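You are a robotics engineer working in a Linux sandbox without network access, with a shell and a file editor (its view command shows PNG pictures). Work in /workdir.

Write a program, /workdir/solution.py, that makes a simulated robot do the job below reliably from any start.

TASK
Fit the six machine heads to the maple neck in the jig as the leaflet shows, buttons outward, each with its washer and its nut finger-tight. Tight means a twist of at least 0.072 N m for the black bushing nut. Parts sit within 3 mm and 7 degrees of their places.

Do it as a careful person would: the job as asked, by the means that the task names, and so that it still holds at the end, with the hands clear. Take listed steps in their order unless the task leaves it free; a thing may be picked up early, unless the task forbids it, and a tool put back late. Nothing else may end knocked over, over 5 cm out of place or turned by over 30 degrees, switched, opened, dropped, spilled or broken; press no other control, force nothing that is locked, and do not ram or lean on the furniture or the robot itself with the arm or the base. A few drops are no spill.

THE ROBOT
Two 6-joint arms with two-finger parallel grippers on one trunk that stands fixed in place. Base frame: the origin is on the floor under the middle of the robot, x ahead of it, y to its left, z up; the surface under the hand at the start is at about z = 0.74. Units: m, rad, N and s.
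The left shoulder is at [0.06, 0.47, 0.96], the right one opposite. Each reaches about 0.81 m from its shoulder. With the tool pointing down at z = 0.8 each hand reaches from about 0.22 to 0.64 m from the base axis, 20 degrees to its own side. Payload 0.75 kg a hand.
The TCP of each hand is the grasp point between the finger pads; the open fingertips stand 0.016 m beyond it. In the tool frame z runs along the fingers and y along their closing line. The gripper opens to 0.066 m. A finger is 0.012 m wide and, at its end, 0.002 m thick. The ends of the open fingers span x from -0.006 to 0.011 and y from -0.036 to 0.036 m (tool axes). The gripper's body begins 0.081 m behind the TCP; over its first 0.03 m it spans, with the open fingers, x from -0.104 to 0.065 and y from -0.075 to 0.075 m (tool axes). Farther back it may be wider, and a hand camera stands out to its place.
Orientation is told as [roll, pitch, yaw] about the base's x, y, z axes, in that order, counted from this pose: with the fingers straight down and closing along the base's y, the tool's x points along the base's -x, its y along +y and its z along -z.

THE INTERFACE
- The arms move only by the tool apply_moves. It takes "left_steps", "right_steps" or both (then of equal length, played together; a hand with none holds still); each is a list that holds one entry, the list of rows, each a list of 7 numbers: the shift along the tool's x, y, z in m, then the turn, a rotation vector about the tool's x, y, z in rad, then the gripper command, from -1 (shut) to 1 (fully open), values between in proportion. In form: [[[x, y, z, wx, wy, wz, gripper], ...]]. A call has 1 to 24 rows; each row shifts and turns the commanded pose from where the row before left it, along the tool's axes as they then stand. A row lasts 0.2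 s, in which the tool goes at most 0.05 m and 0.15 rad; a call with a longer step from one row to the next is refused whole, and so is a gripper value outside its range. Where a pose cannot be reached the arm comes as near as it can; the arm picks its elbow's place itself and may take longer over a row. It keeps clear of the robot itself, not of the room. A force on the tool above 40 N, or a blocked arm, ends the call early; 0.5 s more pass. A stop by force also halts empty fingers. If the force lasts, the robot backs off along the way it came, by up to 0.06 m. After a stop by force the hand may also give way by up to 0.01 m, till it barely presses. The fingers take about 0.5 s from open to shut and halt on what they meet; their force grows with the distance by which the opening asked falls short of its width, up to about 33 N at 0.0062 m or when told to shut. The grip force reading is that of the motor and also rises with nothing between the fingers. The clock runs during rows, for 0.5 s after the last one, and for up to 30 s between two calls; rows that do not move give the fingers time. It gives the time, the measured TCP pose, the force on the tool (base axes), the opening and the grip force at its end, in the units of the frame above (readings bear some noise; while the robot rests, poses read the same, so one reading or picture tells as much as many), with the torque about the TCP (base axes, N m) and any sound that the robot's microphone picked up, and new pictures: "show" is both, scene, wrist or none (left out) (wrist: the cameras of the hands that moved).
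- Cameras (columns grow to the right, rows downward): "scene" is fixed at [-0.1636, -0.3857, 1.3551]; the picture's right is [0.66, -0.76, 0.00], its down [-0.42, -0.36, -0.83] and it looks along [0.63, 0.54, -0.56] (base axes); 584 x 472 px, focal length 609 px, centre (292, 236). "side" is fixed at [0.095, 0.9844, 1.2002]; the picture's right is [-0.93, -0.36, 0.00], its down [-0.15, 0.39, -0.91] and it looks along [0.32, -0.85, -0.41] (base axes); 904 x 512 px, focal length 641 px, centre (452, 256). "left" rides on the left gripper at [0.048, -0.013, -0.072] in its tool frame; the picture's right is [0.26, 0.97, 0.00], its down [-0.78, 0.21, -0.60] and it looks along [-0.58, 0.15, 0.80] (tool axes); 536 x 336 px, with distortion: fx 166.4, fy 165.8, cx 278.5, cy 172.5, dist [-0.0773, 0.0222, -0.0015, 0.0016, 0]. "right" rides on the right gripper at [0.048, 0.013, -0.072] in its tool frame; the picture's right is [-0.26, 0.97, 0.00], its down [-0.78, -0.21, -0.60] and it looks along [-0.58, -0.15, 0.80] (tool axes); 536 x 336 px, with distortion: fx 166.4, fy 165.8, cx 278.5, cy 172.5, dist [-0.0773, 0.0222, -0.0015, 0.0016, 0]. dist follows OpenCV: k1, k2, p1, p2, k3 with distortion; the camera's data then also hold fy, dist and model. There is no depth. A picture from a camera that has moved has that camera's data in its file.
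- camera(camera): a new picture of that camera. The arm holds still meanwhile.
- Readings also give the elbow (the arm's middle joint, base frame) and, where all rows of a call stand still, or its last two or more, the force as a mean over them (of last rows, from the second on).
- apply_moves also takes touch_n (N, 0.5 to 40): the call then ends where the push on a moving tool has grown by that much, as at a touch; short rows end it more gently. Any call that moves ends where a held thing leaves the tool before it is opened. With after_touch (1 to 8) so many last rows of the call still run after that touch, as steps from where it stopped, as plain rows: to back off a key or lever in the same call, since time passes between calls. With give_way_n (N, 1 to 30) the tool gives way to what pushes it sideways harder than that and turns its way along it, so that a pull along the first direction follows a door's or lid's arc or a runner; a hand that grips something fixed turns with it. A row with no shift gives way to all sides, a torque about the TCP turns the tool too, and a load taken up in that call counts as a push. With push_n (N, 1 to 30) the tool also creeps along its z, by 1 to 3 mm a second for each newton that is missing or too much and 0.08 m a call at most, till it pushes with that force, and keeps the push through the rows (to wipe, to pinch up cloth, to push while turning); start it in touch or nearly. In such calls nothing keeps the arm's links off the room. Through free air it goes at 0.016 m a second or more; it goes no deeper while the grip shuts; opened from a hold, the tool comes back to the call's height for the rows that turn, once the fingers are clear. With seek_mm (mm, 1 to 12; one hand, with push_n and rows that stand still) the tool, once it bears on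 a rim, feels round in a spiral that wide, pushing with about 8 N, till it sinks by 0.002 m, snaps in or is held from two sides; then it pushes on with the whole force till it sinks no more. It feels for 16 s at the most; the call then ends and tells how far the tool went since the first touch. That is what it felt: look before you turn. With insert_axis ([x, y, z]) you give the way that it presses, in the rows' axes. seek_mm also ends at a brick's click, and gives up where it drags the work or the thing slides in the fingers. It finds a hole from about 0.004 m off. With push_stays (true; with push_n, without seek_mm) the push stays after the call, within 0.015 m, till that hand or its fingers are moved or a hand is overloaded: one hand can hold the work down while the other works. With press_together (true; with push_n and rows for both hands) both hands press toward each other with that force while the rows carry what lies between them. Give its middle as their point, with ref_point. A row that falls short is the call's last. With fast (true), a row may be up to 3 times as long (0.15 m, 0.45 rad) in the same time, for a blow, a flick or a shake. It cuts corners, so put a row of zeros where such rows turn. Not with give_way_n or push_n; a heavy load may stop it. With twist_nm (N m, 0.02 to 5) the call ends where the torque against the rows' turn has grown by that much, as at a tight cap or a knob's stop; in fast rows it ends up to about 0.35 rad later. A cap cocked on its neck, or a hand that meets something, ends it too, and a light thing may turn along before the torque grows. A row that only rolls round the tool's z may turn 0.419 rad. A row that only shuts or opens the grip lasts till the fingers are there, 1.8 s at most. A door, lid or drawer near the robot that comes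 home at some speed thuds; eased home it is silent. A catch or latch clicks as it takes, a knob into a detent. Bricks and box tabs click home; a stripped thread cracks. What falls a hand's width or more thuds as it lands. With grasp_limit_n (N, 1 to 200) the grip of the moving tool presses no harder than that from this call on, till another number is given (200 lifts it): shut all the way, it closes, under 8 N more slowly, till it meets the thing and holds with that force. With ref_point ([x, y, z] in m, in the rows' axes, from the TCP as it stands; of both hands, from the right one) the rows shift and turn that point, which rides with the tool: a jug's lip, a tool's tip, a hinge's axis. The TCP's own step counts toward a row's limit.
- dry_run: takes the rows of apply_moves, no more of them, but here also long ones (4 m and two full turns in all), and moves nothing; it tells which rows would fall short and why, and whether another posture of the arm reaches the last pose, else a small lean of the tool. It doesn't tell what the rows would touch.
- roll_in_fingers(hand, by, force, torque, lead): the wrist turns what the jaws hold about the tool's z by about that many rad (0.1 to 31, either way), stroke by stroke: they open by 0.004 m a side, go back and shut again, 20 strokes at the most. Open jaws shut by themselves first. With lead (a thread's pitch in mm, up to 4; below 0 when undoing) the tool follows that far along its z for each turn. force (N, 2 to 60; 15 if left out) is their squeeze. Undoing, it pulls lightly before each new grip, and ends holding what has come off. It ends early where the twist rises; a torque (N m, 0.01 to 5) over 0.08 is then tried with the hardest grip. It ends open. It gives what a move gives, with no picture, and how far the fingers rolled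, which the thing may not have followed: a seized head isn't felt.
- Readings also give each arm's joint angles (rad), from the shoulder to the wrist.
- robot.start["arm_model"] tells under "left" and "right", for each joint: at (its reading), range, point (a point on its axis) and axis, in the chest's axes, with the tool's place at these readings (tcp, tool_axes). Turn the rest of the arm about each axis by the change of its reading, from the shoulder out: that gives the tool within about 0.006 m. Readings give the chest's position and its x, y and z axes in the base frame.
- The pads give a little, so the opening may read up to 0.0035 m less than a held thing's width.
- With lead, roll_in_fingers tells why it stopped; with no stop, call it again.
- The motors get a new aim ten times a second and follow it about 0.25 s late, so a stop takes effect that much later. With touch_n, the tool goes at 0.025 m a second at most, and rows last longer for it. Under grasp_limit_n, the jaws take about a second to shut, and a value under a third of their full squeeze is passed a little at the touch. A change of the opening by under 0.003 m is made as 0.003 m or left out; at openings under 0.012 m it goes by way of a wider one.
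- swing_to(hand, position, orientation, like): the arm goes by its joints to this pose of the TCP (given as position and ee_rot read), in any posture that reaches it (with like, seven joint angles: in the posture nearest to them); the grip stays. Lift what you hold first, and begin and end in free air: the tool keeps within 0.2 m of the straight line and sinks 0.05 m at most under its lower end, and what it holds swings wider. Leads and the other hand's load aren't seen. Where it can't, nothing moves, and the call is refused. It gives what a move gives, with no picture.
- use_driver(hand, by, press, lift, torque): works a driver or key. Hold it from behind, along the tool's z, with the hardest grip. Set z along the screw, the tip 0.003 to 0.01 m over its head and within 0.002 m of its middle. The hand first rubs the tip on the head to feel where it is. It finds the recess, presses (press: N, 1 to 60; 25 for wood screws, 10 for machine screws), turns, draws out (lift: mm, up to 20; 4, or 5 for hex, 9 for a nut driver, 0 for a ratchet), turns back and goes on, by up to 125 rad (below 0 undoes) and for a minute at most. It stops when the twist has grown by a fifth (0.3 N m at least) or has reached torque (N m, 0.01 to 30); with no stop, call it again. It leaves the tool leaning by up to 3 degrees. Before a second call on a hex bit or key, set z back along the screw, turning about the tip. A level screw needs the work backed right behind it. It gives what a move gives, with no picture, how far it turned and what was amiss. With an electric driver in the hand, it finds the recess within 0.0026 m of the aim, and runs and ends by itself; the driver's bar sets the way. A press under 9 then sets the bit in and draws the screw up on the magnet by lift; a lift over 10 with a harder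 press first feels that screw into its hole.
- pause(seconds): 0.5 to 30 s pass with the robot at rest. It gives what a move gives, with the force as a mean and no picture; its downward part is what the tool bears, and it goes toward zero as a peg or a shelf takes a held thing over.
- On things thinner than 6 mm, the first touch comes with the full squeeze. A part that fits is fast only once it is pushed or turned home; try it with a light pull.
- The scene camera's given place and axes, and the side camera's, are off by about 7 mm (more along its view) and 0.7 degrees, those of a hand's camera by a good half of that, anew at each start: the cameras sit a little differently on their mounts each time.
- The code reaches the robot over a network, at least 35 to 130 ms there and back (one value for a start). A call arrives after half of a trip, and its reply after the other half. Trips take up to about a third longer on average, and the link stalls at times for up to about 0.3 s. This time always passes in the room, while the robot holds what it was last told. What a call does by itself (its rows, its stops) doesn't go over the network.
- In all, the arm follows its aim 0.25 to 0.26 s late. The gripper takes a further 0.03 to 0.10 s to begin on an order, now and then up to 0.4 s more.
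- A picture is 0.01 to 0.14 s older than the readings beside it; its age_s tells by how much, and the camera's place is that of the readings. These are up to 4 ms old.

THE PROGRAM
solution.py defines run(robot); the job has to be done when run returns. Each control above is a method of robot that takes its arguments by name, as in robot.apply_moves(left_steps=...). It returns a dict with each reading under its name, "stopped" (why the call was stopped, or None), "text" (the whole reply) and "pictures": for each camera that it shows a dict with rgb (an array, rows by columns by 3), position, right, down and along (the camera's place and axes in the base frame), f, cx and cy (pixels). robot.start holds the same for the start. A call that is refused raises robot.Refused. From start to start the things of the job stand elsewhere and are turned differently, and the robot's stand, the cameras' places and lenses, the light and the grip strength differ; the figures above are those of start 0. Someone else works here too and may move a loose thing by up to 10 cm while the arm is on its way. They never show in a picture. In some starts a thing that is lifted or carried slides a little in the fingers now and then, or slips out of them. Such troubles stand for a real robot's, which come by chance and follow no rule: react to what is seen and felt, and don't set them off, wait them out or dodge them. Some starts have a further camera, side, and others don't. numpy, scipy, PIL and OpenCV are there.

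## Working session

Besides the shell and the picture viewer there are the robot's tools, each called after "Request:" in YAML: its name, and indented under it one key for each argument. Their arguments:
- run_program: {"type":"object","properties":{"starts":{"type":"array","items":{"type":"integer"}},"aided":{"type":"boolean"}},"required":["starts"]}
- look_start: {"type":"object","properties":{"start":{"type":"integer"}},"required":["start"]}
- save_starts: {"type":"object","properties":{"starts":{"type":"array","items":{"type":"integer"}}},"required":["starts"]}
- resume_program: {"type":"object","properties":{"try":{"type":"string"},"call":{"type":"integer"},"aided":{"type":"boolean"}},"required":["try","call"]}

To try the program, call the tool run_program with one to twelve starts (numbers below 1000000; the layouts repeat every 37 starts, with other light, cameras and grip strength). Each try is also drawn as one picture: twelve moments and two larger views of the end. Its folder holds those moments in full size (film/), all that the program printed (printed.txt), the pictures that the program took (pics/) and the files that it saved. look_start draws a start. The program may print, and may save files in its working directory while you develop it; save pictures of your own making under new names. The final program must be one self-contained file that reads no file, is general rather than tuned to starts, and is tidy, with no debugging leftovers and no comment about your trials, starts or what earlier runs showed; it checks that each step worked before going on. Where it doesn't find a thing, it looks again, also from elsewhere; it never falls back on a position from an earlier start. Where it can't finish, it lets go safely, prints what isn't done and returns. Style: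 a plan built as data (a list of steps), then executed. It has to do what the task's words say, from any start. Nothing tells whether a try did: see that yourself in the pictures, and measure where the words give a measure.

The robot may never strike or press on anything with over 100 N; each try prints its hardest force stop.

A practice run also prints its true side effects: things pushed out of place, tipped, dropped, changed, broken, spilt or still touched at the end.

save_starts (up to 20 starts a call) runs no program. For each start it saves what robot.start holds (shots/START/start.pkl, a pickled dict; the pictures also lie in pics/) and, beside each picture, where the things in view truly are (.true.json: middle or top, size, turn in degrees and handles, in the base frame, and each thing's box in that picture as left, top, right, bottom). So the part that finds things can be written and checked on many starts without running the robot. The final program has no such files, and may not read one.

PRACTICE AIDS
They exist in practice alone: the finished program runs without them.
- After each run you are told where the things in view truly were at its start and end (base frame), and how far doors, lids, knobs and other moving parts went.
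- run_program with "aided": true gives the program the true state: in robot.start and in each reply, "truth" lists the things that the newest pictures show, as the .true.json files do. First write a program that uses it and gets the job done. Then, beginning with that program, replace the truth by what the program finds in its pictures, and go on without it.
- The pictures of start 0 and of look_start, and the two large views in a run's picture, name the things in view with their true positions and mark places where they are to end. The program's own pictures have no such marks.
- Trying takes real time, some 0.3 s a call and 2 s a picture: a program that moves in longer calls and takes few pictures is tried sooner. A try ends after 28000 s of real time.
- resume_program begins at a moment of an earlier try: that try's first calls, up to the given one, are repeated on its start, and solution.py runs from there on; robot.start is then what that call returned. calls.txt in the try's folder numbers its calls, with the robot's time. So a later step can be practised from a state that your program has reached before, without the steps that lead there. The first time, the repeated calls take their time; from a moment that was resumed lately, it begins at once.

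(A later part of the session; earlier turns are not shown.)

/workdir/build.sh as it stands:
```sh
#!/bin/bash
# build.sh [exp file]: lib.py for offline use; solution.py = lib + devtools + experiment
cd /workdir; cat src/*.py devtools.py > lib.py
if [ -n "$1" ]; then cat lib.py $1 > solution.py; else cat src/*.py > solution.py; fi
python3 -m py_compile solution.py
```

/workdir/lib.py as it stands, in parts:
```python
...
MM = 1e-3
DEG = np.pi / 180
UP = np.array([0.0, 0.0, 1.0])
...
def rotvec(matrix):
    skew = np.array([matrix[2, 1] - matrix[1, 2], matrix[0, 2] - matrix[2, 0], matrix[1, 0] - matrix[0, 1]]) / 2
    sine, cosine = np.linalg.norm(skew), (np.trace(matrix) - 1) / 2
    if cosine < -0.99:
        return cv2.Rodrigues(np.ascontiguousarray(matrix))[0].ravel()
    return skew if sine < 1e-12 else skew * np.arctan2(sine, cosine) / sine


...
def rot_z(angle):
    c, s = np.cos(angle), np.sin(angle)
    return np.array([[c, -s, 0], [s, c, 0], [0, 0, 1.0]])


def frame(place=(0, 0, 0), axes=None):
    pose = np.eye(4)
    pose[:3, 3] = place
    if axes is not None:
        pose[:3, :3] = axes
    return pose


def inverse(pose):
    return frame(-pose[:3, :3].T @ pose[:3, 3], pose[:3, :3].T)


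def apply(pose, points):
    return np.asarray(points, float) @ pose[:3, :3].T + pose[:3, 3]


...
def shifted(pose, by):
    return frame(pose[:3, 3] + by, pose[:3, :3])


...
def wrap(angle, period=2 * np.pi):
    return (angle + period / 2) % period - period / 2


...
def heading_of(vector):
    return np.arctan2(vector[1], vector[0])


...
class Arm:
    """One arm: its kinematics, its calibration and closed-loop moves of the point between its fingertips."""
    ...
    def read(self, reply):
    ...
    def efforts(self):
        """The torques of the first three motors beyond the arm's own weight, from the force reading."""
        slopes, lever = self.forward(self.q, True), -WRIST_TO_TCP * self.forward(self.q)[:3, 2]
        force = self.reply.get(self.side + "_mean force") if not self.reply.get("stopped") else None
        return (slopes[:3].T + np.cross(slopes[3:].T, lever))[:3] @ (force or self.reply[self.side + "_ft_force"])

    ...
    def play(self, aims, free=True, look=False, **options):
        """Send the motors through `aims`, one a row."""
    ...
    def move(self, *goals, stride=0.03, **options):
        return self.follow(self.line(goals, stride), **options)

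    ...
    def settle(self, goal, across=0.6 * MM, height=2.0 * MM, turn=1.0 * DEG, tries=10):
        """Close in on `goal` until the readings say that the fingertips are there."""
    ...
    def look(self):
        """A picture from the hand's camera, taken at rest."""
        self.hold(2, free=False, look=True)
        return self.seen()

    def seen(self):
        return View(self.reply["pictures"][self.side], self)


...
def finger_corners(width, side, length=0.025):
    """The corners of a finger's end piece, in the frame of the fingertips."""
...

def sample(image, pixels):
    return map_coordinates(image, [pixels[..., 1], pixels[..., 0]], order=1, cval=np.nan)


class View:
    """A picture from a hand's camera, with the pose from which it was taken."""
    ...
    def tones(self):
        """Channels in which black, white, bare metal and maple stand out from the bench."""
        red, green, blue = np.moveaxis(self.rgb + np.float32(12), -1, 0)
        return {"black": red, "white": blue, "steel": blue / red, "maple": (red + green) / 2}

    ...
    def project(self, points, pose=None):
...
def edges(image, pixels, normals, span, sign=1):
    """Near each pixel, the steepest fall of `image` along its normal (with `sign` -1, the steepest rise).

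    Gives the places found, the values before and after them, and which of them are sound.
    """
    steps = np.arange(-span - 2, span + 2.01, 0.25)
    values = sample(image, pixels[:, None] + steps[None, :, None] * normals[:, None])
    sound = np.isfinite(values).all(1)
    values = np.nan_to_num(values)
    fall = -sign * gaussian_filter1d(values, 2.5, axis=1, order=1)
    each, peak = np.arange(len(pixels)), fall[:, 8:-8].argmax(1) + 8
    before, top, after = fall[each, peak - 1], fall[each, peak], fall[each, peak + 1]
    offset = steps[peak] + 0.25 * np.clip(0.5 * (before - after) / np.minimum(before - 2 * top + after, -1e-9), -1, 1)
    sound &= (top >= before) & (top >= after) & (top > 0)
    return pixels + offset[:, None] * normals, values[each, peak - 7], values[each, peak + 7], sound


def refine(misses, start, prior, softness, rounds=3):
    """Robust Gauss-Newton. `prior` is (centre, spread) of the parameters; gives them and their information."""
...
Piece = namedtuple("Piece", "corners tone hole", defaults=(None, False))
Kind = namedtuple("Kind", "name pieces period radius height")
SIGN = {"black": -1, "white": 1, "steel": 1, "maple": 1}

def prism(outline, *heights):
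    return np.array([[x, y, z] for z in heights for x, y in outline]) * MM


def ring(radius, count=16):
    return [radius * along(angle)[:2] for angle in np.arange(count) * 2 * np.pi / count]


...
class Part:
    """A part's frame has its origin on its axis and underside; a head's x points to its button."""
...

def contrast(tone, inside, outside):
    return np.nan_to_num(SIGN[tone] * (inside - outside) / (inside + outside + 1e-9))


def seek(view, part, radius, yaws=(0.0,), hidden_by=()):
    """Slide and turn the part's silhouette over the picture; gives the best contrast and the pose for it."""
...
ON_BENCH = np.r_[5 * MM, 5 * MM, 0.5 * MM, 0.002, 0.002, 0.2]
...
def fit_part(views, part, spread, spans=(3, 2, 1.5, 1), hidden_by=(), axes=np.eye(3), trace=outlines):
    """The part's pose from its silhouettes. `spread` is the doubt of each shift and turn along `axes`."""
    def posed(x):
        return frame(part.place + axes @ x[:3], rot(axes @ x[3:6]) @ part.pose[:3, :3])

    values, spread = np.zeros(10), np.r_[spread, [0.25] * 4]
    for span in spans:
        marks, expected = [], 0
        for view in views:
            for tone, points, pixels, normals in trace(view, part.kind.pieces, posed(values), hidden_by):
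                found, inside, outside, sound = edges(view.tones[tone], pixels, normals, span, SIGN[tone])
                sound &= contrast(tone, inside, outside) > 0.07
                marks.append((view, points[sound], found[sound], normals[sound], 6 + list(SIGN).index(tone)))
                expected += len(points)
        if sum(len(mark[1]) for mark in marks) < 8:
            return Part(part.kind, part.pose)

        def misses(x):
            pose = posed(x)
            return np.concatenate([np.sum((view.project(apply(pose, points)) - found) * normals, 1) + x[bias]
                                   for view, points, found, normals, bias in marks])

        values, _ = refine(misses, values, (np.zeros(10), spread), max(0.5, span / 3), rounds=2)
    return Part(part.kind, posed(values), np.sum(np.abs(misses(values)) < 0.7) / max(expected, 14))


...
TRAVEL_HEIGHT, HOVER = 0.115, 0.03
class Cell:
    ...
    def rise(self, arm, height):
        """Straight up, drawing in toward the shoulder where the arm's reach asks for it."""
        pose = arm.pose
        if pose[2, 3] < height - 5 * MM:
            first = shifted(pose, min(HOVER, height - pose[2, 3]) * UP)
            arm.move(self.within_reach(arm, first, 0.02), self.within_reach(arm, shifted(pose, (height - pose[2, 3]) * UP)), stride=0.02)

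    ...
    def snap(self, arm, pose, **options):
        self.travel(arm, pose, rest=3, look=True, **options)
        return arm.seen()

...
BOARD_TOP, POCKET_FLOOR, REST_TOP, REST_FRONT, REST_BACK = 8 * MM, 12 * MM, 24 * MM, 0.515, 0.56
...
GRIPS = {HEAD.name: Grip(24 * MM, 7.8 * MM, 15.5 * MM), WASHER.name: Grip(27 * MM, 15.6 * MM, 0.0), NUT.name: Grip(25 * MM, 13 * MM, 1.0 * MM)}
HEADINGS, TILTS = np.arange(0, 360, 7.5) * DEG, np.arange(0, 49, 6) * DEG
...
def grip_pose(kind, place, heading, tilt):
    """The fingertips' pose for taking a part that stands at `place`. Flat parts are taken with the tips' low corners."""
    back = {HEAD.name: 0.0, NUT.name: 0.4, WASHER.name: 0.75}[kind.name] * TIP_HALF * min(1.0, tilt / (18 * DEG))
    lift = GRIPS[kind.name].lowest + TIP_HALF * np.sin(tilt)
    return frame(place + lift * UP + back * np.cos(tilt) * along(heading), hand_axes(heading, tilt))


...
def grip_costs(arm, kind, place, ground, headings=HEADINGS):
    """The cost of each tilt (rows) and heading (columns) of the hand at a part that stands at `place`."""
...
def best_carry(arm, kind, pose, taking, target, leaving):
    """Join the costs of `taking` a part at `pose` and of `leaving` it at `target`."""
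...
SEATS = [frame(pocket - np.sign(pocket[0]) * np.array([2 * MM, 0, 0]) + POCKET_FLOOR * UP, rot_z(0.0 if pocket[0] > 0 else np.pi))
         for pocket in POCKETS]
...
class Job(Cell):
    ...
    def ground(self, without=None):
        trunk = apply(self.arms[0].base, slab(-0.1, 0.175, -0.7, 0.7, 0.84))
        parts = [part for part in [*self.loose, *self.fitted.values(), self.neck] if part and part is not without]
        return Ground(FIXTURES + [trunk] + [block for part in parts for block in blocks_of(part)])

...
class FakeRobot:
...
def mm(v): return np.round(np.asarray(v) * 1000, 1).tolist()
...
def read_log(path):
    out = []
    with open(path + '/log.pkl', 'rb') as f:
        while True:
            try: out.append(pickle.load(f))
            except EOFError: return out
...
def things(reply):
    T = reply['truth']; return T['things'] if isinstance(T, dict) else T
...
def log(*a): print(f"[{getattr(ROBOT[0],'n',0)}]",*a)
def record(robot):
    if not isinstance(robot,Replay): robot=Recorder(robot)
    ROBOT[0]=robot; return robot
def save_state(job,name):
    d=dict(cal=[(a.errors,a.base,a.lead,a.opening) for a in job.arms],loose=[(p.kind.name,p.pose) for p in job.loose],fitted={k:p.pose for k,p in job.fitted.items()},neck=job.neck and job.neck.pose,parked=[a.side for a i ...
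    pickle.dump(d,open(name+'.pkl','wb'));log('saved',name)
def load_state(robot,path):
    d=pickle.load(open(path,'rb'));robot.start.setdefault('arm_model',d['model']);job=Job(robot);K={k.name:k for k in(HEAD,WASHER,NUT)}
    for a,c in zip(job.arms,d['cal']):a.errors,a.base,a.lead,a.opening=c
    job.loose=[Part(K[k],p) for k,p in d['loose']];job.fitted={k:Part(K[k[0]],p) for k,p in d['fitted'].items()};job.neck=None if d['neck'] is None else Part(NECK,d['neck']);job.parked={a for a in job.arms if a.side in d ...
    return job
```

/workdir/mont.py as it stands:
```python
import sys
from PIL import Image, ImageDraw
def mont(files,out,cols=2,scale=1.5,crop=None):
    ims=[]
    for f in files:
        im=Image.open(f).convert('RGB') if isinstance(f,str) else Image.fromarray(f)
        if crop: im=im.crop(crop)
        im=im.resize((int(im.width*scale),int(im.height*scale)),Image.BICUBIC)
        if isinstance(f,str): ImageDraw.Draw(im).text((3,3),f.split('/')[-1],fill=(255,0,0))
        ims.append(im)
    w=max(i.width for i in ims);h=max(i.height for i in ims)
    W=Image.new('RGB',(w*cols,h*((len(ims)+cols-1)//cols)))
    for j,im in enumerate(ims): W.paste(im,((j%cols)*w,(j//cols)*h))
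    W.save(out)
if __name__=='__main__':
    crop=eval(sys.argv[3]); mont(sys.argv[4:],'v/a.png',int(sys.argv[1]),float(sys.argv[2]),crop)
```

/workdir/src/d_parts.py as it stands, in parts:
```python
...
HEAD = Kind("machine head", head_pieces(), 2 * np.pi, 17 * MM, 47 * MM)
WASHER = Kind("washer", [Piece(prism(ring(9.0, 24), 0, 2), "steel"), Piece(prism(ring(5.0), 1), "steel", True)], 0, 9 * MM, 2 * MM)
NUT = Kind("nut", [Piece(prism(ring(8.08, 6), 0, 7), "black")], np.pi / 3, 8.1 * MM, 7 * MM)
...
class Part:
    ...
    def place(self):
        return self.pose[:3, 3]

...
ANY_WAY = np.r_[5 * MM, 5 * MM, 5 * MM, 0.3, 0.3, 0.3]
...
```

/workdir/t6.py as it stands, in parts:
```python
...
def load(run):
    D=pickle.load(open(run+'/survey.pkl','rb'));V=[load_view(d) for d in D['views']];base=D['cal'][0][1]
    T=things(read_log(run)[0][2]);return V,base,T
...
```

```bash
cd /workdir; ls shots/0 shots/0/pics 2>/dev/null| head -20; python3 - <<'E'
import json,glob
f=glob.glob('shots/0/**/*.true.json',recursive=True)
print(f)
T=json.load(open(f[0]))
T=T['things'] if isinstance(T,dict) else T
for t in T: print({k:v for k,v in t.items() if k!='box'})
E
python3 - <<'E'
import pickle,numpy as np
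d=pickle.load(open('/workdir/runs/016_start0/lowered.pkl','rb'))
b=np.linalg.inv(d['cal'][0][1])
print(b.round(4))
for k,p in d['loose']:print(k,(p[:3,3]*1000).round(1),(b@p)[:3,3].round(4))
E
```

```text
shots/0:
pics
start.pkl

shots/0/pics:
000_left.json
000_left.png
000_left.true.json
000_right.json
000_right.png
000_right.true.json
000_scene.json
000_scene.png
000_scene.true.json
000_side.json
000_side.png
000_side.true.json
['shots/0/pics/000_side.true.json', 'shots/0/pics/000_scene.true.json', 'shots/0/pics/000_right.true.json', 'shots/0/pics/000_left.true.json']
{'name': 'maple guitar neck', 'centre': [0.592, 0.18, 0.753], 'size': [0.662, 0.074, 0.027], 'yaw': -90.0, 'tilt': 0, 'foot_top_z': [0.74, 0.767]}
{'name': 'black machine head', 'centre': [0.371, 0.18, 0.763], 'size': [0.021, 0.052, 0.047], 'yaw': -167.0, 'tilt': 0, 'foot_top_z': [0.74, 0.787]}
{'name': 'steel washer', 'centre': [0.286, 0.175, 0.741], 'size': [0.018, 0.018, 0.002], 'yaw': 82.0, 'tilt': 0, 'foot_top_z': [0.74, 0.742]}
{'name': 'black machine head', 'centre': [0.343, 0.553, 0.763], 'size': [0.021, 0.052, 0.047], 'yaw': -58.0, 'tilt': 0, 'foot_top_z': [0.74, 0.787]}
{'name': 'steel washer', 'centre': [0.332, 0.098, 0.741], 'size': [0.018, 0.018, 0.002], 'yaw': 90.0, 'tilt': 0, 'foot_top_z': [0.74, 0.742]}
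{'name': 'black machine head', 'centre': [0.335, 0.483, 0.763], 'size': [0.021, 0.052, 0.047], 'yaw': 79.0, 'tilt': 0, 'foot_top_z': [0.74, 0.787]}
{'name': 'steel washer', 'centre': [0.37, -0.048, 0.741], 'size': [0.018, 0.018, 0.002], 'yaw': 105.0, 'tilt': 0, 'foot_top_z': [0.74, 0.742]}
{'name': 'black machine head', 'centre': [0.323, 0.3, 0.763], 'size': [0.021, 0.052, 0.047], 'yaw': -69.0, 'tilt': 0, 'foot_top_z': [0.74, 0.787]}
{'name': 'steel washer', 'centre': [0.372, -0.113, 0.741], 'size': [0.018, 0.018, 0.002], 'yaw': 55.0, 'tilt': 0, 'foot_top_z': [0.74, 0.742]}
{'name': 'black machine head', 'centre': [0.337, 0.412, 0.763], 'size': [0.021, 0.052, 0.047], 'yaw': -165.0, 'tilt': 0, 'foot_top_z': [0.74, 0.787]}
{'name': 'steel washer', 'centre': [0.281, 0.013, 0.741], 'size': [0.018, 0.018, 0.002], 'yaw': 95.0, 'tilt': 0, 'foot_top_z': [0.74, 0.742]}
{'name': 'black machine head', 'centre': [0.373, 0.043, 0.763], 'size': [0.021, 0.052, 0.047], 'yaw': 131.0, 'tilt': 0, 'foot_top_z': [0.74, 0.787]}
{'name': 'steel washer', 'centre': [0.314, -0.106, 0.741], 'size': [0.018, 0.018, 0.002], 'yaw': 92.0, 'tilt': 0, 'foot_top_z': [0.74, 0.742]}
{'name': 'black bushing nut', 'centre': [0.328, 0.155, 0.743], 'size': [0.014, 0.016, 0.007], 'yaw': -115.0, 'tilt': 0, 'foot_top_z': [0.74, 0.747]}
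{'name': 'black bushing nut', 'centre': [0.383, 0.237, 0.743], 'size': [0.014, 0.016, 0.007], 'yaw': -56.0, 'tilt': 0, 'foot_top_z': [0.74, 0.747]}
{'name': 'black bushing nut', 'centre': [0.381, 0.106, 0.743], 'size': [0.014, 0.016, 0.007], 'yaw': 37.0, 'tilt': 0, 'foot_top_z': [0.74, 0.747]}
[[ 1.     -0.0054  0.      0.4627]
 [ 0.0054  1.      0.     -0.0399]
 [ 0.      0.      1.      0.7403]
 [ 0.      0.      0.      1.    ]]
nut [  -1.9 -154.9   -0.3] [ 0.4617 -0.1948  0.74  ]
nut [-7.950e+01  2.816e+02 -2.000e-01] [0.3817 0.2413 0.7401]
washer [-175.7  220.3    1.6] [0.2859 0.1795 0.7419]
nut [-132.8 -140.6   -0.6] [ 0.3307 -0.1812  0.7397]
washer [-91.5  -2.6  -0.2] [ 0.3712 -0.043   0.7401]
washer [-129.8  143.1    0.2] [0.3322 0.1025 0.7405]
washer [-90.3 -68.   -0.5] [ 0.3728 -0.1084  0.7398]
nut [-81.2 151.4  -0. ] [0.3808 0.1111 0.7403]
washer [-148.   -61.5   -0.4] [ 0.3151 -0.1021  0.7399]
nut [-133.7  199.7    0.6] [0.328  0.1591 0.7409]
washer [-1.81e+02  5.82e+01 -1.00e-01] [0.2815 0.0173 0.7402]
nut [62.6  3.9 -0.4] [ 0.5254 -0.0357  0.7399]
```

```bash
cd /workdir; cp -r src src_bak1; python3 - <<'E'
import re
p='src/c_view.py';s=open(p).read()
s=s.replace('''def sample(image, pixels):
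    return''','''def sample(image, pixels):
    if image.ndim == 3:
        return np.stack([sample(layer, pixels) for layer in np.moveaxis(image, -1, 0)], -1)
    return''')
s=s.replace('''"""Channels in which black, white, bare metal and maple stand out from the bench."""
        red, green, blue = np.moveaxis(self.rgb + np.float32(12), -1, 0)
        return {"black": red, "white": blue, "steel": blue / red, "maple": (red + green) / 2}''','''"""Channels in which black, white, bare metal and maple stand out from the bench; a mirror may have any colour."""
        colours = self.rgb + np.float32(12)
        red, green, blue = np.moveaxis(colours, -1, 0)
        return {"black": red, "white": blue, "steel": blue / red, "maple": (red + green) / 2, "mirror": colours}''')
s=s.replace('''    """Near each pixel, the steepest fall of `image` along its normal (with `sign` -1, the steepest rise).
''','''    """Near each pixel, the steepest fall of `image` along its normal (`sign` -1: rise; 0: change of colour).
''')
s=s.replace('''    sound = np.isfinite(values).all(1)
    values = np.nan_to_num(values)
    fall = -sign * gaussian_filter1d(values, 2.5, axis=1, order=1)
''','''    sound = np.isfinite(values).reshape(len(pixels), -1).all(1)
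    values = np.nan_to_num(values)
    slope = gaussian_filter1d(values, 2.5, axis=1, order=1)
    fall = -sign * slope if sign else np.linalg.norm(slope, axis=-1)
''')
open(p,'w').write(s)
p='src/d_parts.py';s=open(p).read()
s=s.replace('''SIGN = {"black": -1, "white": 1, "steel": 1, "maple": 1}''','''SIGN = {"black": -1, "white": 1, "steel": 1, "maple": 1, "mirror": 0}''')
s=s.replace('''def contrast(tone, inside, outside):
''','''def contrast(tone, inside, outside):
    if not SIGN[tone]:
        return np.nan_to_num(np.linalg.norm((inside - outside) / (inside + outside + 1e-9), axis=-1))
''')
s=s.replace("values, spread = np.zeros(10), np.r_[spread, [0.25] * 4]","values, spread = np.zeros(6 + len(SIGN)), np.r_[spread, [0.25] * len(SIGN)]").replace("refine(misses, values, (np.zeros(10), spread)","refine(misses, values, (0 * values, spread)")
open(p,'w').write(s)
E
cat >> devtools.py <<'E'
def run_views(path,state):
    L=read_log(path);d=pickle.load(open(state,'rb'));R=FakeRobot(L[0][2]);R.start.setdefault('arm_model',d['model']);arms={};V={}
    for s,c in zip(('left','right'),d['cal']):
        a=Arm(R,s);a.errors,a.base=c[:2];arms[s]=a
    for n,(name,kw,r) in enumerate(L):
        if n and r.get('pictures') and 'left_position' in r:
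            for s in r['pictures']:
                if s in arms: arms[s].read(r);V[n]=View(r['pictures'][s],arms[s])
    return V,L
def draw(view,parts,centre=None,half=40,scale=5,hidden_by=(),trace=None):
    c=view.project(parts[0].place if centre is None else centre).round().astype(int)
    pad=cv2.copyMakeBorder(view.rgb.astype(np.uint8),half*3,half*3,half*3,half*3,cv2.BORDER_CONSTANT);x0,y0=np.clip(c,-half,[536+half,336+half])+half*2
    im=cv2.resize(pad[y0:y0+2*half,x0:x0+2*half],None,fx=scale,fy=scale,interpolation=cv2.INTER_CUBIC)
    for part,col in zip(parts,[(255,0,0),(0,255,0),(0,0,255),(255,0,255),(0,255,255),(255,255,0)]*3):
        for _,_,px,_ in (trace or outlines)(view,part.kind.pieces,part.pose,hidden_by):
            for p in px: cv2.circle(im,tuple(np.round((p-c+half+.5)*scale-.5).astype(int).tolist()),1,col,-1)
    return im
E
./build.sh exp.py; cat > t16.py <<'E'
from lib import *
from mont import mont
V,L=run_views('runs/017_start0','runs/016_start0/lowered.pkl')
ims=[]
for tone,r in (('steel',5.0),('mirror',5.15)):
  K=Kind("washer", [Piece(prism(ring(9.0, 24), 0, 2), tone), Piece(prism(ring(r), 1), tone, True)], 0, 9 * MM, 2 * MM)
  for ks,pl in (((4,),(-90.3,-68,0)),((9,),(-90.3,-68,0)),((4,9),(-90.3,-68,0)),((22,),(-129.8,143.1,0)),((28,),(-129.8,143.1,0)),((22,28),(-129.8,143.1,0)),((47,),(-91.5,-2.6,0))):
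    vs=[V[k] for k in ks];p=Part(K,frame(np.array(pl)*MM))
    sc,pose=seek(vs[0],p,7*MM)
    p=fit_part(vs,Part(K,pose),ON_BENCH*[1,1,6,1,1,1]);p0=fit_part(vs,Part(K,pose),ON_BENCH*[1,1,.1,1,1,1])
    print(tone,ks,round(sc,2),mm(p.place),round(p.quality,2),mm(p0.place),round(p0.quality,2),mm(vs[-1].tips[:3,3]))
    if tone=='mirror' and len(ks)==1: ims.append(draw(vs[0],[p,p0],half=30,scale=7))
mont(ims,'v/a.png',5,1)
E
python3 t16.py
```

```text
steel (4,) 0.68 [-88.2, -66.7, -5.5] 0.98 [-90.2, -68.3, -0.0] 0.7 [-92.5, -70.6, 24.9]
steel (9,) 0.65 [-88.3, -67.0, -3.5] 1.0 [-89.7, -68.2, -0.0] 0.75 [-88.5, -67.4, -0.0]
steel (4, 9) 0.68 [-88.7, -67.3, -2.8] 0.87 [-89.9, -68.2, -0.0] 0.67 [-88.5, -67.4, -0.0]
steel (22,) 0.59 [-130.4, 147.8, -6.9] 1.0 [-130.5, 142.3, -0.0] 0.66 [-129.5, 147.2, 31.7]
steel (28,) 0.58 [-130.4, 148.6, -5.4] 0.9 [-130.7, 142.3, -0.0] 0.54 [-129.4, 146.8, 1.6]
steel (22, 28) 0.59 [-130.5, 144.7, -2.6] 0.64 [-130.5, 142.3, -0.0] 0.55 [-129.4, 146.8, 1.6]
steel (47,) 0.65 [-87.1, -1.4, -3.8] 0.98 [-91.4, -2.2, -0.0] 0.65 [-90.5, -5.4, 32.1]
mirror (4,) 0.95 [-87.9, -66.4, -6.2] 1.0 [-89.7, -67.9, -0.0] 0.61 [-92.5, -70.6, 24.9]
mirror (9,) 0.96 [-87.9, -66.8, -4.2] 1.0 [-89.5, -68.0, -0.0] 0.62 [-88.5, -67.4, -0.0]
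mirror (4, 9) 0.95 [-88.3, -66.9, -3.8] 0.91 [-89.9, -68.1, -0.0] 0.63 [-88.5, -67.4, -0.0]
mirror (22,) 0.85 [-130.4, 148.2, -7.2] 1.0 [-130.4, 142.9, -0.0] 0.36 [-129.5, 147.2, 31.7]
mirror (28,) 0.92 [-130.5, 149.2, -5.8] 1.0 [-130.6, 143.1, -0.0] 0.46 [-129.4, 146.8, 1.6]
mirror (22, 28) 0.85 [-130.4, 145.6, -3.3] 0.63 [-130.4, 143.1, -0.0] 0.51 [-129.4, 146.8, 1.6]
mirror (47,) 0.82 [-86.6, -1.2, -4.2] 0.98 [-91.2, -2.2, -0.0] 0.6 [-90.5, -5.4, 32.1]
```

View /workdir/v/a.png

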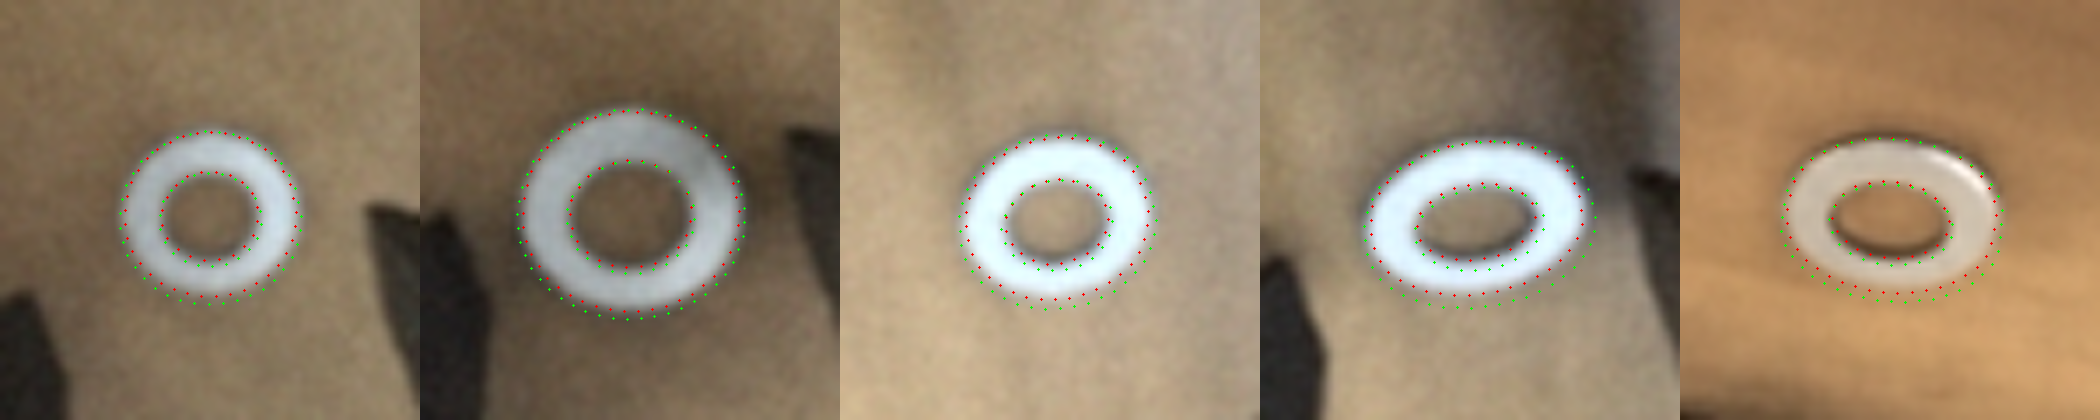

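```bash
cd /workdir; cat > t16.py <<'E'
from lib import *
from mont import mont
V,L=run_views('runs/017_start0','runs/016_start0/lowered.pkl')
ims=[]
for tone,R,r,h in (('mirror',9.0,5.15,2),('mirror',8.8,5.15,1.8),('mirror',8.8,5.0,1.8),('steel',8.8,5.0,1.8)):
  K=Kind("washer", [Piece(prism(ring(R, 36), h), tone), Piece(prism(ring(r,24), h), tone, True)], 0, 9 * MM, 2 * MM)
  print(tone,R,r,h)
  for ks,pl in (((4,),(-90.3,-68,0)),((9,),(-90.3,-68,0)),((4,9),(-90.3,-68,0)),((22,),(-129.8,143.1,0)),((28,),(-129.8,143.1,0)),((22,28),(-129.8,143.1,0)),((47,),(-91.5,-2.6,0))):
    vs=[V[k] for k in ks];p=Part(K,frame(np.array(pl)*MM))
    sc,pose=seek(vs[0],p,7*MM)
    p=fit_part(vs,Part(K,pose),ON_BENCH*[1,1,6,1,1,1]);p0=fit_part(vs,Part(K,pose),ON_BENCH*[1,1,.1,1,1,1])
    print(ks,round(sc,2),mm(p.place),round(p.quality,2),mm(p0.place),round(p0.quality,2))
E
python3 t16.py
```

```text
mirror 9.0 5.15 2
(4,) 0.96 [-88.5, -66.9, -5.4] 1.0 [-90.4, -68.4, -0.0] 0.82
(9,) 0.97 [-88.5, -67.2, -3.7] 0.99 [-90.1, -68.5, -0.0] 0.96
(4, 9) 0.96 [-88.9, -67.5, -3.1] 0.93 [-90.2, -68.5, -0.0] 0.9
(22,) 0.92 [-130.4, 146.1, -5.5] 1.0 [-130.4, 141.8, -0.0] 0.63
(28,) 0.98 [-130.5, 145.9, -4.0] 1.0 [-130.7, 140.9, -0.0] 0.78
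(22, 28) 0.92 [-130.4, 144.1, -2.7] 0.98 [-130.6, 141.4, -0.0] 0.57
(47,) 0.92 [-90.3, -2.1, -2.3] 1.0 [-93.2, -2.7, -0.0] 0.89
mirror 8.8 5.15 1.8
(4,) 0.97 [-89.0, -67.3, -3.8] 1.0 [-90.3, -68.4, -0.0] 1.0
(9,) 0.98 [-89.0, -67.7, -2.2] 0.99 [-90.0, -68.5, -0.0] 1.0
(4, 9) 0.97 [-89.3, -67.8, -1.9] 0.95 [-90.1, -68.4, -0.0] 0.92
(22,) 0.94 [-130.4, 145.1, -4.1] 1.0 [-130.4, 141.8, -0.0] 1.0
(28,) 0.98 [-130.5, 144.9, -3.0] 1.0 [-130.5, 141.2, -0.0] 0.73
(22, 28) 0.94 [-130.4, 143.7, -2.1] 1.0 [-130.4, 141.6, -0.0] 0.9
(47,) 0.93 [-91.4, -2.3, -1.2] 1.0 [-92.9, -2.7, -0.0] 0.95
mirror 8.8 5.0 1.8
(4,) 0.97 [-89.4, -67.6, -2.7] 1.0 [-90.3, -68.4, -0.0] 1.0
(9,) 0.98 [-89.4, -67.9, -1.4] 1.0 [-90.0, -68.5, -0.0] 0.99
(4, 9) 0.97 [-89.6, -68.1, -1.1] 0.98 [-90.1, -68.4, -0.0] 0.97
(22,) 0.94 [-130.4, 144.3, -3.1] 1.0 [-130.4, 141.9, -0.0] 1.0
(28,) 0.98 [-130.5, 144.1, -2.4] 1.0 [-130.4, 141.2, -0.0] 0.88
(22, 28) 0.94 [-130.4, 143.4, -1.9] 1.0 [-130.4, 141.6, -0.1] 0.89
(47,) 0.93 [-92.2, -2.5, -0.6] 0.98 [-92.9, -2.7, -0.0] 0.97
steel 8.8 5.0 1.8
(4,) 0.67 [-89.3, -67.6, -3.2] 1.0 [-90.5, -68.5, -0.0] 0.86
(9,) 0.64 [-89.4, -67.9, -1.5] 0.93 [-90.0, -68.5, -0.0] 0.96
(4, 9) 0.67 [-89.8, -68.2, -1.0] 0.89 [-90.2, -68.5, -0.0] 0.87
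(22,) 0.57 [-130.4, 144.5, -3.5] 0.93 [-130.5, 141.6, -0.0] 0.69
(28,) 0.58 [-130.6, 142.7, -1.4] 0.81 [-130.6, 140.9, -0.0] 0.8
(22, 28) 0.57 [-130.5, 143.1, -1.8] 0.83 [-130.6, 141.4, -0.0] 0.75
(47,) 0.71 [-92.0, -2.5, -0.8] 0.98 [-93.0, -2.7, -0.0] 1.0
```

```bash
cd /workdir; cat > t16.py <<'E'
from lib import *
from mont import mont
V,L=run_views('runs/017_start0','runs/016_start0/lowered.pkl')
ims=[]
K=Kind("washer", [Piece(prism(ring(8.7, 36), 1.8), 'mirror'), Piece(prism(ring(4.9,24), 1.8), 'mirror', True)], 0, 9 * MM, 2 * MM)
for n0,pl,ns in ((9,(-90.1,-68.4,0),(9,12,16)),(28,(-130.4,141.4,0),(28,31,39))):
    held=inverse(V[n0].tips)@frame(np.array(pl)*MM)
    for n in ns:
        view=V[n];h=held.copy()
        if n!=n0:h[1,3]=0
        fingers = [apply(view.tips, finger_corners(view.width, side, 0.04)) for side in (-1, 1)]
        p0=Part(K,view.tips@h)
        sc,pose=seek(view,p0,5*MM,hidden_by=fingers)
        p=fit_part([view],Part(K,pose),np.r_[3*MM,3*MM,3*MM,.05,.3,.05],axes=view.tips[:3,:3],hidden_by=fingers)
        print(n,mm(h[:3,3]),mm((inverse(view.tips)@p.pose)[:3,3]),round(p.lean/DEG),round(p.quality,2),mm(view.width))
        im=draw(view,[p,p0],half=36,scale=7,hidden_by=fingers)
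        c=view.project(p.place).round()
        for f in fingers:
            for q in view.project(f[:4]): cv2.circle(im,tuple(np.round((q-c+36.5)*7-.5).astype(int).tolist()),3,(0,255,255),-1)
        ims.append(im)
mont(ims,'v/a.png',3,1)
E
python3 t16.py
```

```text
9 [1.8, 0.7, -0.0] [1.1, 0.4, 1.2] 3 1.0 26.9
12 [1.8, 0.0, -0.0] [-2.8, -2.2, 0.6] 1 0.43 15.5
16 [1.8, 0.0, -0.0] [6.0, -1.9, -1.4] 0 0.29 15.3
28 [5.4, 1.7, -0.7] [3.9, 1.4, 2.6] 2 1.0 27.5
31 [5.4, 0.0, -0.7] [3.9, 0.3, 0.0] 3 0.78 15.1
39 [5.4, 0.0, -0.7] [1.6, -2.4, 1.2] 10 0.44 15.1
```

View /workdir/v/a.png

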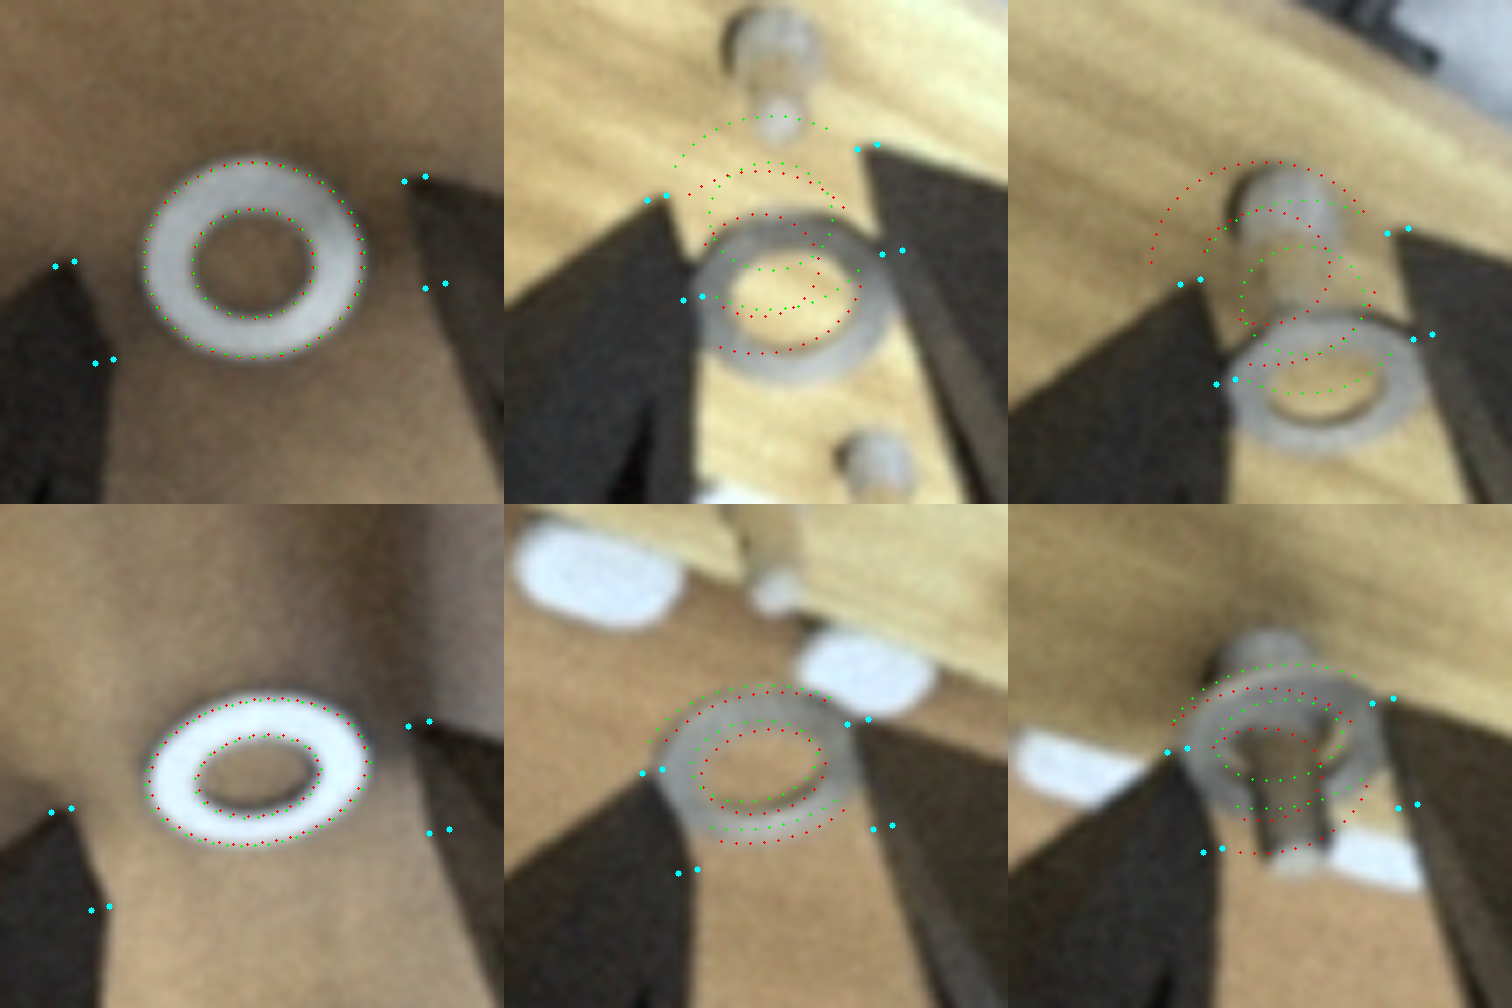

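```bash
cd /workdir; python3 - <<'E'
p='src/d_parts.py';s=open(p).read()
s=s.replace('''WASHER = Kind("washer", [Piece(prism(ring(9.0, 24), 0, 2), "steel"), Piece(prism(ring(5.0), 1), "steel", True)], 0, 9 * MM, 2 * MM)''',
'''WASHER = Kind("washer", [Piece(prism(ring(8.7, 30), 1.8), "mirror"), Piece(prism(ring(4.9, 20), 1.8), "mirror", True)], 0, 9 * MM, 2 * MM)''')
open(p,'w').write(s)
E
cat > exp.py <<'E'
POSTS=[s[:3,3]*[1,1,0] for s in SEATS]
def tru(j,arm,word,near,r=None):
    r=r or arm.reply
    try:T=things(r)
    except Exception: return None
    T=[t for t in T if word in t['name']]
    if not T:return None
    t=min(T,key=lambda t:np.linalg.norm(apply(arm.base,np.array(t['centre'])+[.0007,.0045,.0003])-near))
    return mm(apply(arm.base,np.array(t['centre'])+[.0007,.0045,.0003])),t['yaw'],t['tilt']
def inhand(arm,kind,held,view,wide=True):
    fingers=[apply(view.tips,finger_corners(view.width,side,0.04)) for side in (-1,1)]
    best=Part(kind,view.tips@held)
    for x in (0,-3,3,-6,6) if wide else (0,):
        p=fit_part([view],Part(kind,view.tips@shifted(held,[x*MM,0,0])),np.r_[2*MM,.2*MM,.3*MM,.02,.2 if kind is WASHER else .03,.02],axes=view.tips[:3,:3],hidden_by=fingers)
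        best=max(best,p,key=lambda p:p.quality)
        if best.quality>.85:break
    new=inverse(view.tips)@best.pose
    log('  in hand',mm(new[:3,3]),'turn',np.round(rotvec(new[:3,:3]@held[:3,:3].T)/DEG,1),round(best.quality,2),mm(view.width))
    return new if best.quality>.6 else held
def pick(j,kind,post,tilt,near,force,back=0):
    options=[]
    part=min([p for p in j.loose if p.kind is kind],key=lambda p:np.linalg.norm(p.place[:2]-np.array(near)*MM))
    for arm in j.arms:
        leaving=grip_costs(arm,kind,post+.04*UP,j.ground())
        taking=grip_costs(arm,kind,part.place*[1,1,0],j.ground(without=part))
        if tilt is not None:taking[np.abs(TILTS-tilt*DEG)>.01]=np.inf
        options.append((best_carry(arm,kind,part.pose,taking,frame(post),leaving),part,leaving))
    carry,part,leaving=min(options,key=lambda o:o[0].cost);arm=carry.arm
    heading=HEADINGS[leaving[list(TILTS).index(carry.tilt)].argmin()]
    log('carry',kind.name,round(carry.cost,1),arm.side,round(carry.tilt/DEG),round(carry.heading/DEG),round(heading/DEG),mm(part.place))
    grip=GRIPS[kind.name];arm.opening=grip.opening;part.pose[2,3]=0
    def goal():
        h=carry.heading+(wrap(part.yaw-carry.heading,kind.period) if kind is NUT else 0)
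        return grip_pose(kind,part.place*[1,1,0],h,carry.tilt)@frame([back,0,0])
    above=j.snap(arm,shifted(goal(),HOVER*UP))
    score,pose=seek(above,part,7*MM,(-.1,0,.1) if kind.period else (0,));f=fit_part([above],Part(kind,pose),ON_BENCH*[1,1,.2,1,1,1]);part.pose=f.pose
    log('  hover',mm(part.place),round(f.quality,2),tru(j,arm,kind.name,part.place))
    for height in(22*MM,9*MM,4*MM):arm.move(shifted(goal(),height*UP),stride=.005)
    arm.settle(shifted(goal(),3*MM*UP),across=.9*MM,turn=2*DEG,tries=3)
    if kind is WASHER:
        arm.move(shifted(goal(),-1*MM*UP),stride=.002,free=False)
        log('  down',mm(arm.pose[:3,3]-goal()[:3,3]),np.round(arm.efforts(),1))
        arm.play([arm.q+arm.lead+[0,.008,0,0,0,0]]*3,free=False,look=True)
        log('  press',mm(arm.pose[:3,3]-goal()[:3,3]),np.round(arm.efforts(),1))
    else:
        arm.move(goal(),stride=.002,free=False);arm.look();log('  down',mm(arm.pose[:3,3]-goal()[:3,3]),np.round(arm.efforts(),1))
    near=arm.seen();found=fit_part([near],part,ON_BENCH*[.3,.3,.2,1,1,.2],spans=(2,1.5,1));both=fit_part([above,near],part,ON_BENCH*[.3,.3,6,1,1,.2],spans=(2,1.5,1))
    log('  near',mm(found.place-part.place),round(found.quality,2),'both',mm(both.place-part.place),round(both.quality,2));part.pose=found.pose
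    w=arm.grip(0.,force=force);held=inverse(arm.pose)@part.pose;log('  gripped',mm(w),mm(held[:3,3]),arm.reply[arm.side+'_grasp_force']);held[1,3]=0
    held=inhand(arm,kind,held,arm.look())
    j.loose.remove(part);j.rise(arm,.03);held=inhand(arm,kind,held,arm.look())
    turn=heading-heading_of(-arm.pose[:,0]+arm.pose[:,2]*np.sin(carry.tilt))
    axes=rot_z(turn+heading_of((arm.pose@held)[:,0]))
    view=j.snap(arm,frame(post+.075*UP,axes)@inverse(held))
    held=inhand(arm,kind,held,view);log('  truth',tru(j,arm,kind.name,post+.075*UP),mm((arm.pose@held)[:3,3]))
    return arm,part,held,axes
def washer(j,index,tilt,near,force):
    post=POSTS[index]
    arm,part,held,axes=pick(j,WASHER,post,tilt,near,force)
    at=lambda z:frame(post+z*UP,axes)@inverse(held)
    def say(w):
        v=arm.look();log(w,mm((arm.pose@held)[:3,3]-post),tru(j,arm,'washer',post+.045*UP));return v
    arm.move(at(.063),stride=.004);arm.settle(at(.062),across=.8*MM,tries=4)
    arm.move(at(.051),stride=.003,free=False);arm.settle(at(.0505),across=.45*MM,tries=5);say(' round post')
    arm.move(at(.040),stride=.002,free=False);say(' down')
    arm.grip(.024);say(' open');j.rise(arm,.075);v=say(' up')
    s=fit_part([v],Part(WASHER,frame(post+.038*UP)),ANY_WAY*[.1,.1,1,1,1,1]);log(' seen',mm(s.place-post),round(s.lean/DEG),round(s.quality,2))
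    part.pose=frame(post+.038*UP);j.fitted[WASHER.name,index]=part
def run(robot):
    robot=record(robot)
    j=load_state(robot,'/workdir/runs/016_start0/lowered.pkl');j.neck.pose=frame(REST_TOP*UP)
    for index,tilt,near,force in((3,0,(-90,-68),8),(4,0,(-148,-61),200),(0,24,(-130,143),8),(1,42,(-91,-3),8),(5,None,(-181,58),15),(2,None,(-176,220),4)):
        try:washer(j,index,tilt,near,force)
        except Exception: traceback.print_exc(limit=-2,file=sys.stdout)
    save_state(j,'washers')
    post=POSTS[3]
    arm,part,held,axes=pick(j,NUT,post,0,(-81,151),15,back=3.3*MM)
    at=lambda z:frame(post+z*UP,axes)@inverse(held)
    def say(w):
        v=arm.look();log(w,mm((arm.pose@held)[:3,3]-post),np.round(arm.efforts(),1),tru(j,arm,'nut',post+.045*UP));return v
    arm.move(at(.064),stride=.004);arm.settle(at(.063),across=.5*MM,tries=6)
    arm.move(at(.051),stride=.003,free=False);arm.settle(at(.0505),across=.35*MM,turn=.7*DEG,tries=6);say('round post')
    pickle.dump((held,axes,arm.side),open('held.pkl','wb'));save_state(j,'nut')
    arm.move(at(.044),stride=.002,free=False);say('down')
    for k in range(3):
        r=robot.roll_in_fingers(hand=arm.side,by=6.3,force=10,torque=.09,lead=1.0);arm.read(r);log(r['t'],mm(arm.pose[:3,3]-post),mm(arm.width),r['text'][r['text'].index('chest axes')+60:])
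        r=robot.camera(camera=arm.side);log(tru(j,arm,'nut',post+.045*UP,r))
E
./build.sh exp.py
```

```text
(no output)
```

Request:
resume_program:
  try: "016_start0"
  call: 279
  aided: true

```text
start 0: the program crashed; ended at 892 s after 195 calls; force stops 0; side effects: none; picture: runs/018_start0/film.png
truly, at the start (base frame, m): maple guitar neck middle [0.592, 0.18, 0.753], turned -90.0 degrees; black machine head middle [0.371, 0.18, 0.763], turned -167.0 degrees; steel washer middle [0.286, 0.175, 0.741], turned 82.0 degrees; black machine head middle [0.343, 0.553, 0.763], turned -58.0 degrees; steel washer middle [0.332, 0.098, 0.741], turned 90.0 degrees; black machine head middle [0.335, 0.483, 0.763], turned 79.0 degrees; steel washer middle [0.37, -0.048, 0.741], turned 105.0 degrees; black machine head middle [0.323, 0.3, 0.763], turned -69.0 degrees; steel washer middle [0.372, -0.113, 0.741], turned 55.0 degrees; black machine head middle [0.337, 0.412, 0.763], turned -165.0 degrees; steel washer middle [0.281, 0.013, 0.741], turned 95.0 degrees; black machine head middle [0.373, 0.043, 0.763], turned 131.0 degrees; steel washer middle [0.314, -0.106, 0.741], turned 92.0 degrees; black bushing nut middle [0.328, 0.155, 0.743], turned -115.0 degrees; black bushing nut middle [0.383, 0.237, 0.743], turned -56.0 degrees; black bushing nut middle [0.381, 0.106, 0.743], turned 37.0 degrees
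truly, at the end (base frame, m): maple guitar neck middle [0.467, 0.194, 0.778], turned -91.0 degrees; black machine head middle [0.5, -0.087, 0.775], turned -90.0 degrees; steel washer middle [0.286, 0.175, 0.741], turned 82.0 degrees; black machine head middle [0.425, -0.045, 0.775], turned 90.0 degrees; steel washer middle [0.483, -0.087, 0.78], turned 68.0 degrees; black machine head middle [0.5, -0.045, 0.775], turned -89.0 degrees; steel washer middle [0.484, -0.045, 0.78], turned 38.0 degrees; black machine head middle [0.425, -0.003, 0.775], turned 90.0 degrees; steel washer middle [0.44, -0.087, 0.78], turned 74.0 degrees; black machine head middle [0.424, -0.087, 0.775], turned 90.0 degrees; steel washer middle [0.44, -0.003, 0.78], turned -15.0 degrees; black machine head middle [0.5, -0.003, 0.775], turned -90.0 degrees; steel washer middle [0.44, -0.045, 0.78], turned 135.0 degrees; black bushing nut middle [0.328, 0.155, 0.743], turned -115.0 degrees; black bushing nut middle [0.383, 0.237, 0.743], turned -56.0 degrees; black bushing nut middle [0.354, 0.164, 0.743], turned 34.0 degrees
15 [-175.7, 220.3, 1.6]
[153]   hover [-175.9, 220.1, -0.0] 0.94 ([-174.9, 220.3, 1.0], 82.0, 0)
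[160]   down [-0.3, -0.7, 0.3] [ 0.2 -2.7 -0.6]
[161]   press [-0.2, -0.8, 0.2] [ 0.5 -4.7 -0.7]
[161]   near [0.1, -0.2, -0.0] 0.65 both [0.8, 0.2, -1.0] 0.86
[162]   gripped 24.4 [3.6, 0.7, 0.7] 4.0
[163]   in hand [3.8, 0.5, 0.6] turn [ 3.7  2.3 -1.3] 0.93 24.4
[165]   in hand [3.8, 0.5, 0.6] turn [ 0. -0.  0.] 0.0 0.0
[168]   in hand [3.7, 0.7, 0.5] turn [ 0.8  3.  -0.3] 0.32 0.0
[168]   truth ([22.0, -0.8, 40.0], 38.0, 0) [21.0, 42.8, 70.8]
[176]  round post [1.3, -5.1, 58.6] ([-21.8, 38.5, 42.0], -17.0, 0)
[178]  down [2.9, -7.1, 58.8] ([-19.8, 38.5, 43.0], -17.0, 1)
[180]  open [-3.0, -14.7, 60.0] ([-18.8, 38.5, 46.0], -17.0, 4)
[182]  up [-3.0, -10.5, 61.8] ([22.0, -0.8, 40.0], 38.0, 0)
[182]  seen [0.1, 0.0, 37.6] 1 0.31
[182] saved washers
[182] carry nut inf left 0 0 0 [-81.2, 151.4, -0.0]
[184]   hover [-75.2, 154.4, 0.0] 0.0 ([-106.9, 208.9, 3.0], 34.0, 0)
[190]   down [-0.1, -0.8, -0.9] [-0.2 -1.   0.5]
[190]   near [0.0, 0.0, 0.0] 0.0 both [0.0, 0.0, 0.0] 0.0
[191]   gripped 0.0 [-3.5, -0.4, -0.1] 20.3
[192]   in hand [-3.5, 0.0, -0.1] turn [-0. -0. -0.] 0.0 0.0
[194]   in hand [-3.5, 0.0, -0.1] turn [-0.  0.  0.] 0.0 0.0
Traceback (most recent call last):
  File "solution.py", line 1514, in run
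    arm,part,held,axes=pick(j,NUT,post,0,(-81,151),15,back=3.3*MM)
                       ~~~~^^^^^^^^^^^^^^^^^^^^^^^^^^^^^^^^^^^^^^^
  File "solution.py", line 1491, in pick
    view=j.snap(arm,frame(post+.075*UP,axes)@inverse(held))
  File "solution.py", line 944, in snap
    self.travel(arm, pose, rest=3, look=True, **options)
    ~~~~~~~~~~~^^^^^^^^^^^^^^^^^^^^^^^^^^^^^^^^^^^^^^^^^
  File "solution.py", line 925, in travel
    path += path[-1:] + arm.line([goal], 0.02, start=path[-1])
                        ~~~~~~~~^^^^^^^^^^^^^^^^^^^^^^^^^^^^^^
  File "solution.py", line 263, in line
    first, start, last = path[-1], self.pose_at(path[-1]), self.joints_for(goal)
                                                           ~~~~~~~~~~~~~~~^^^^^^
  File "solution.py", line 212, in joints_for
    raise Setback(f"the {self.side} hand does not reach {np.round(pose[:3, 3], 3)}")
<run_path>.Setback: the left hand does not reach [-0.  -0.   0.1]
```

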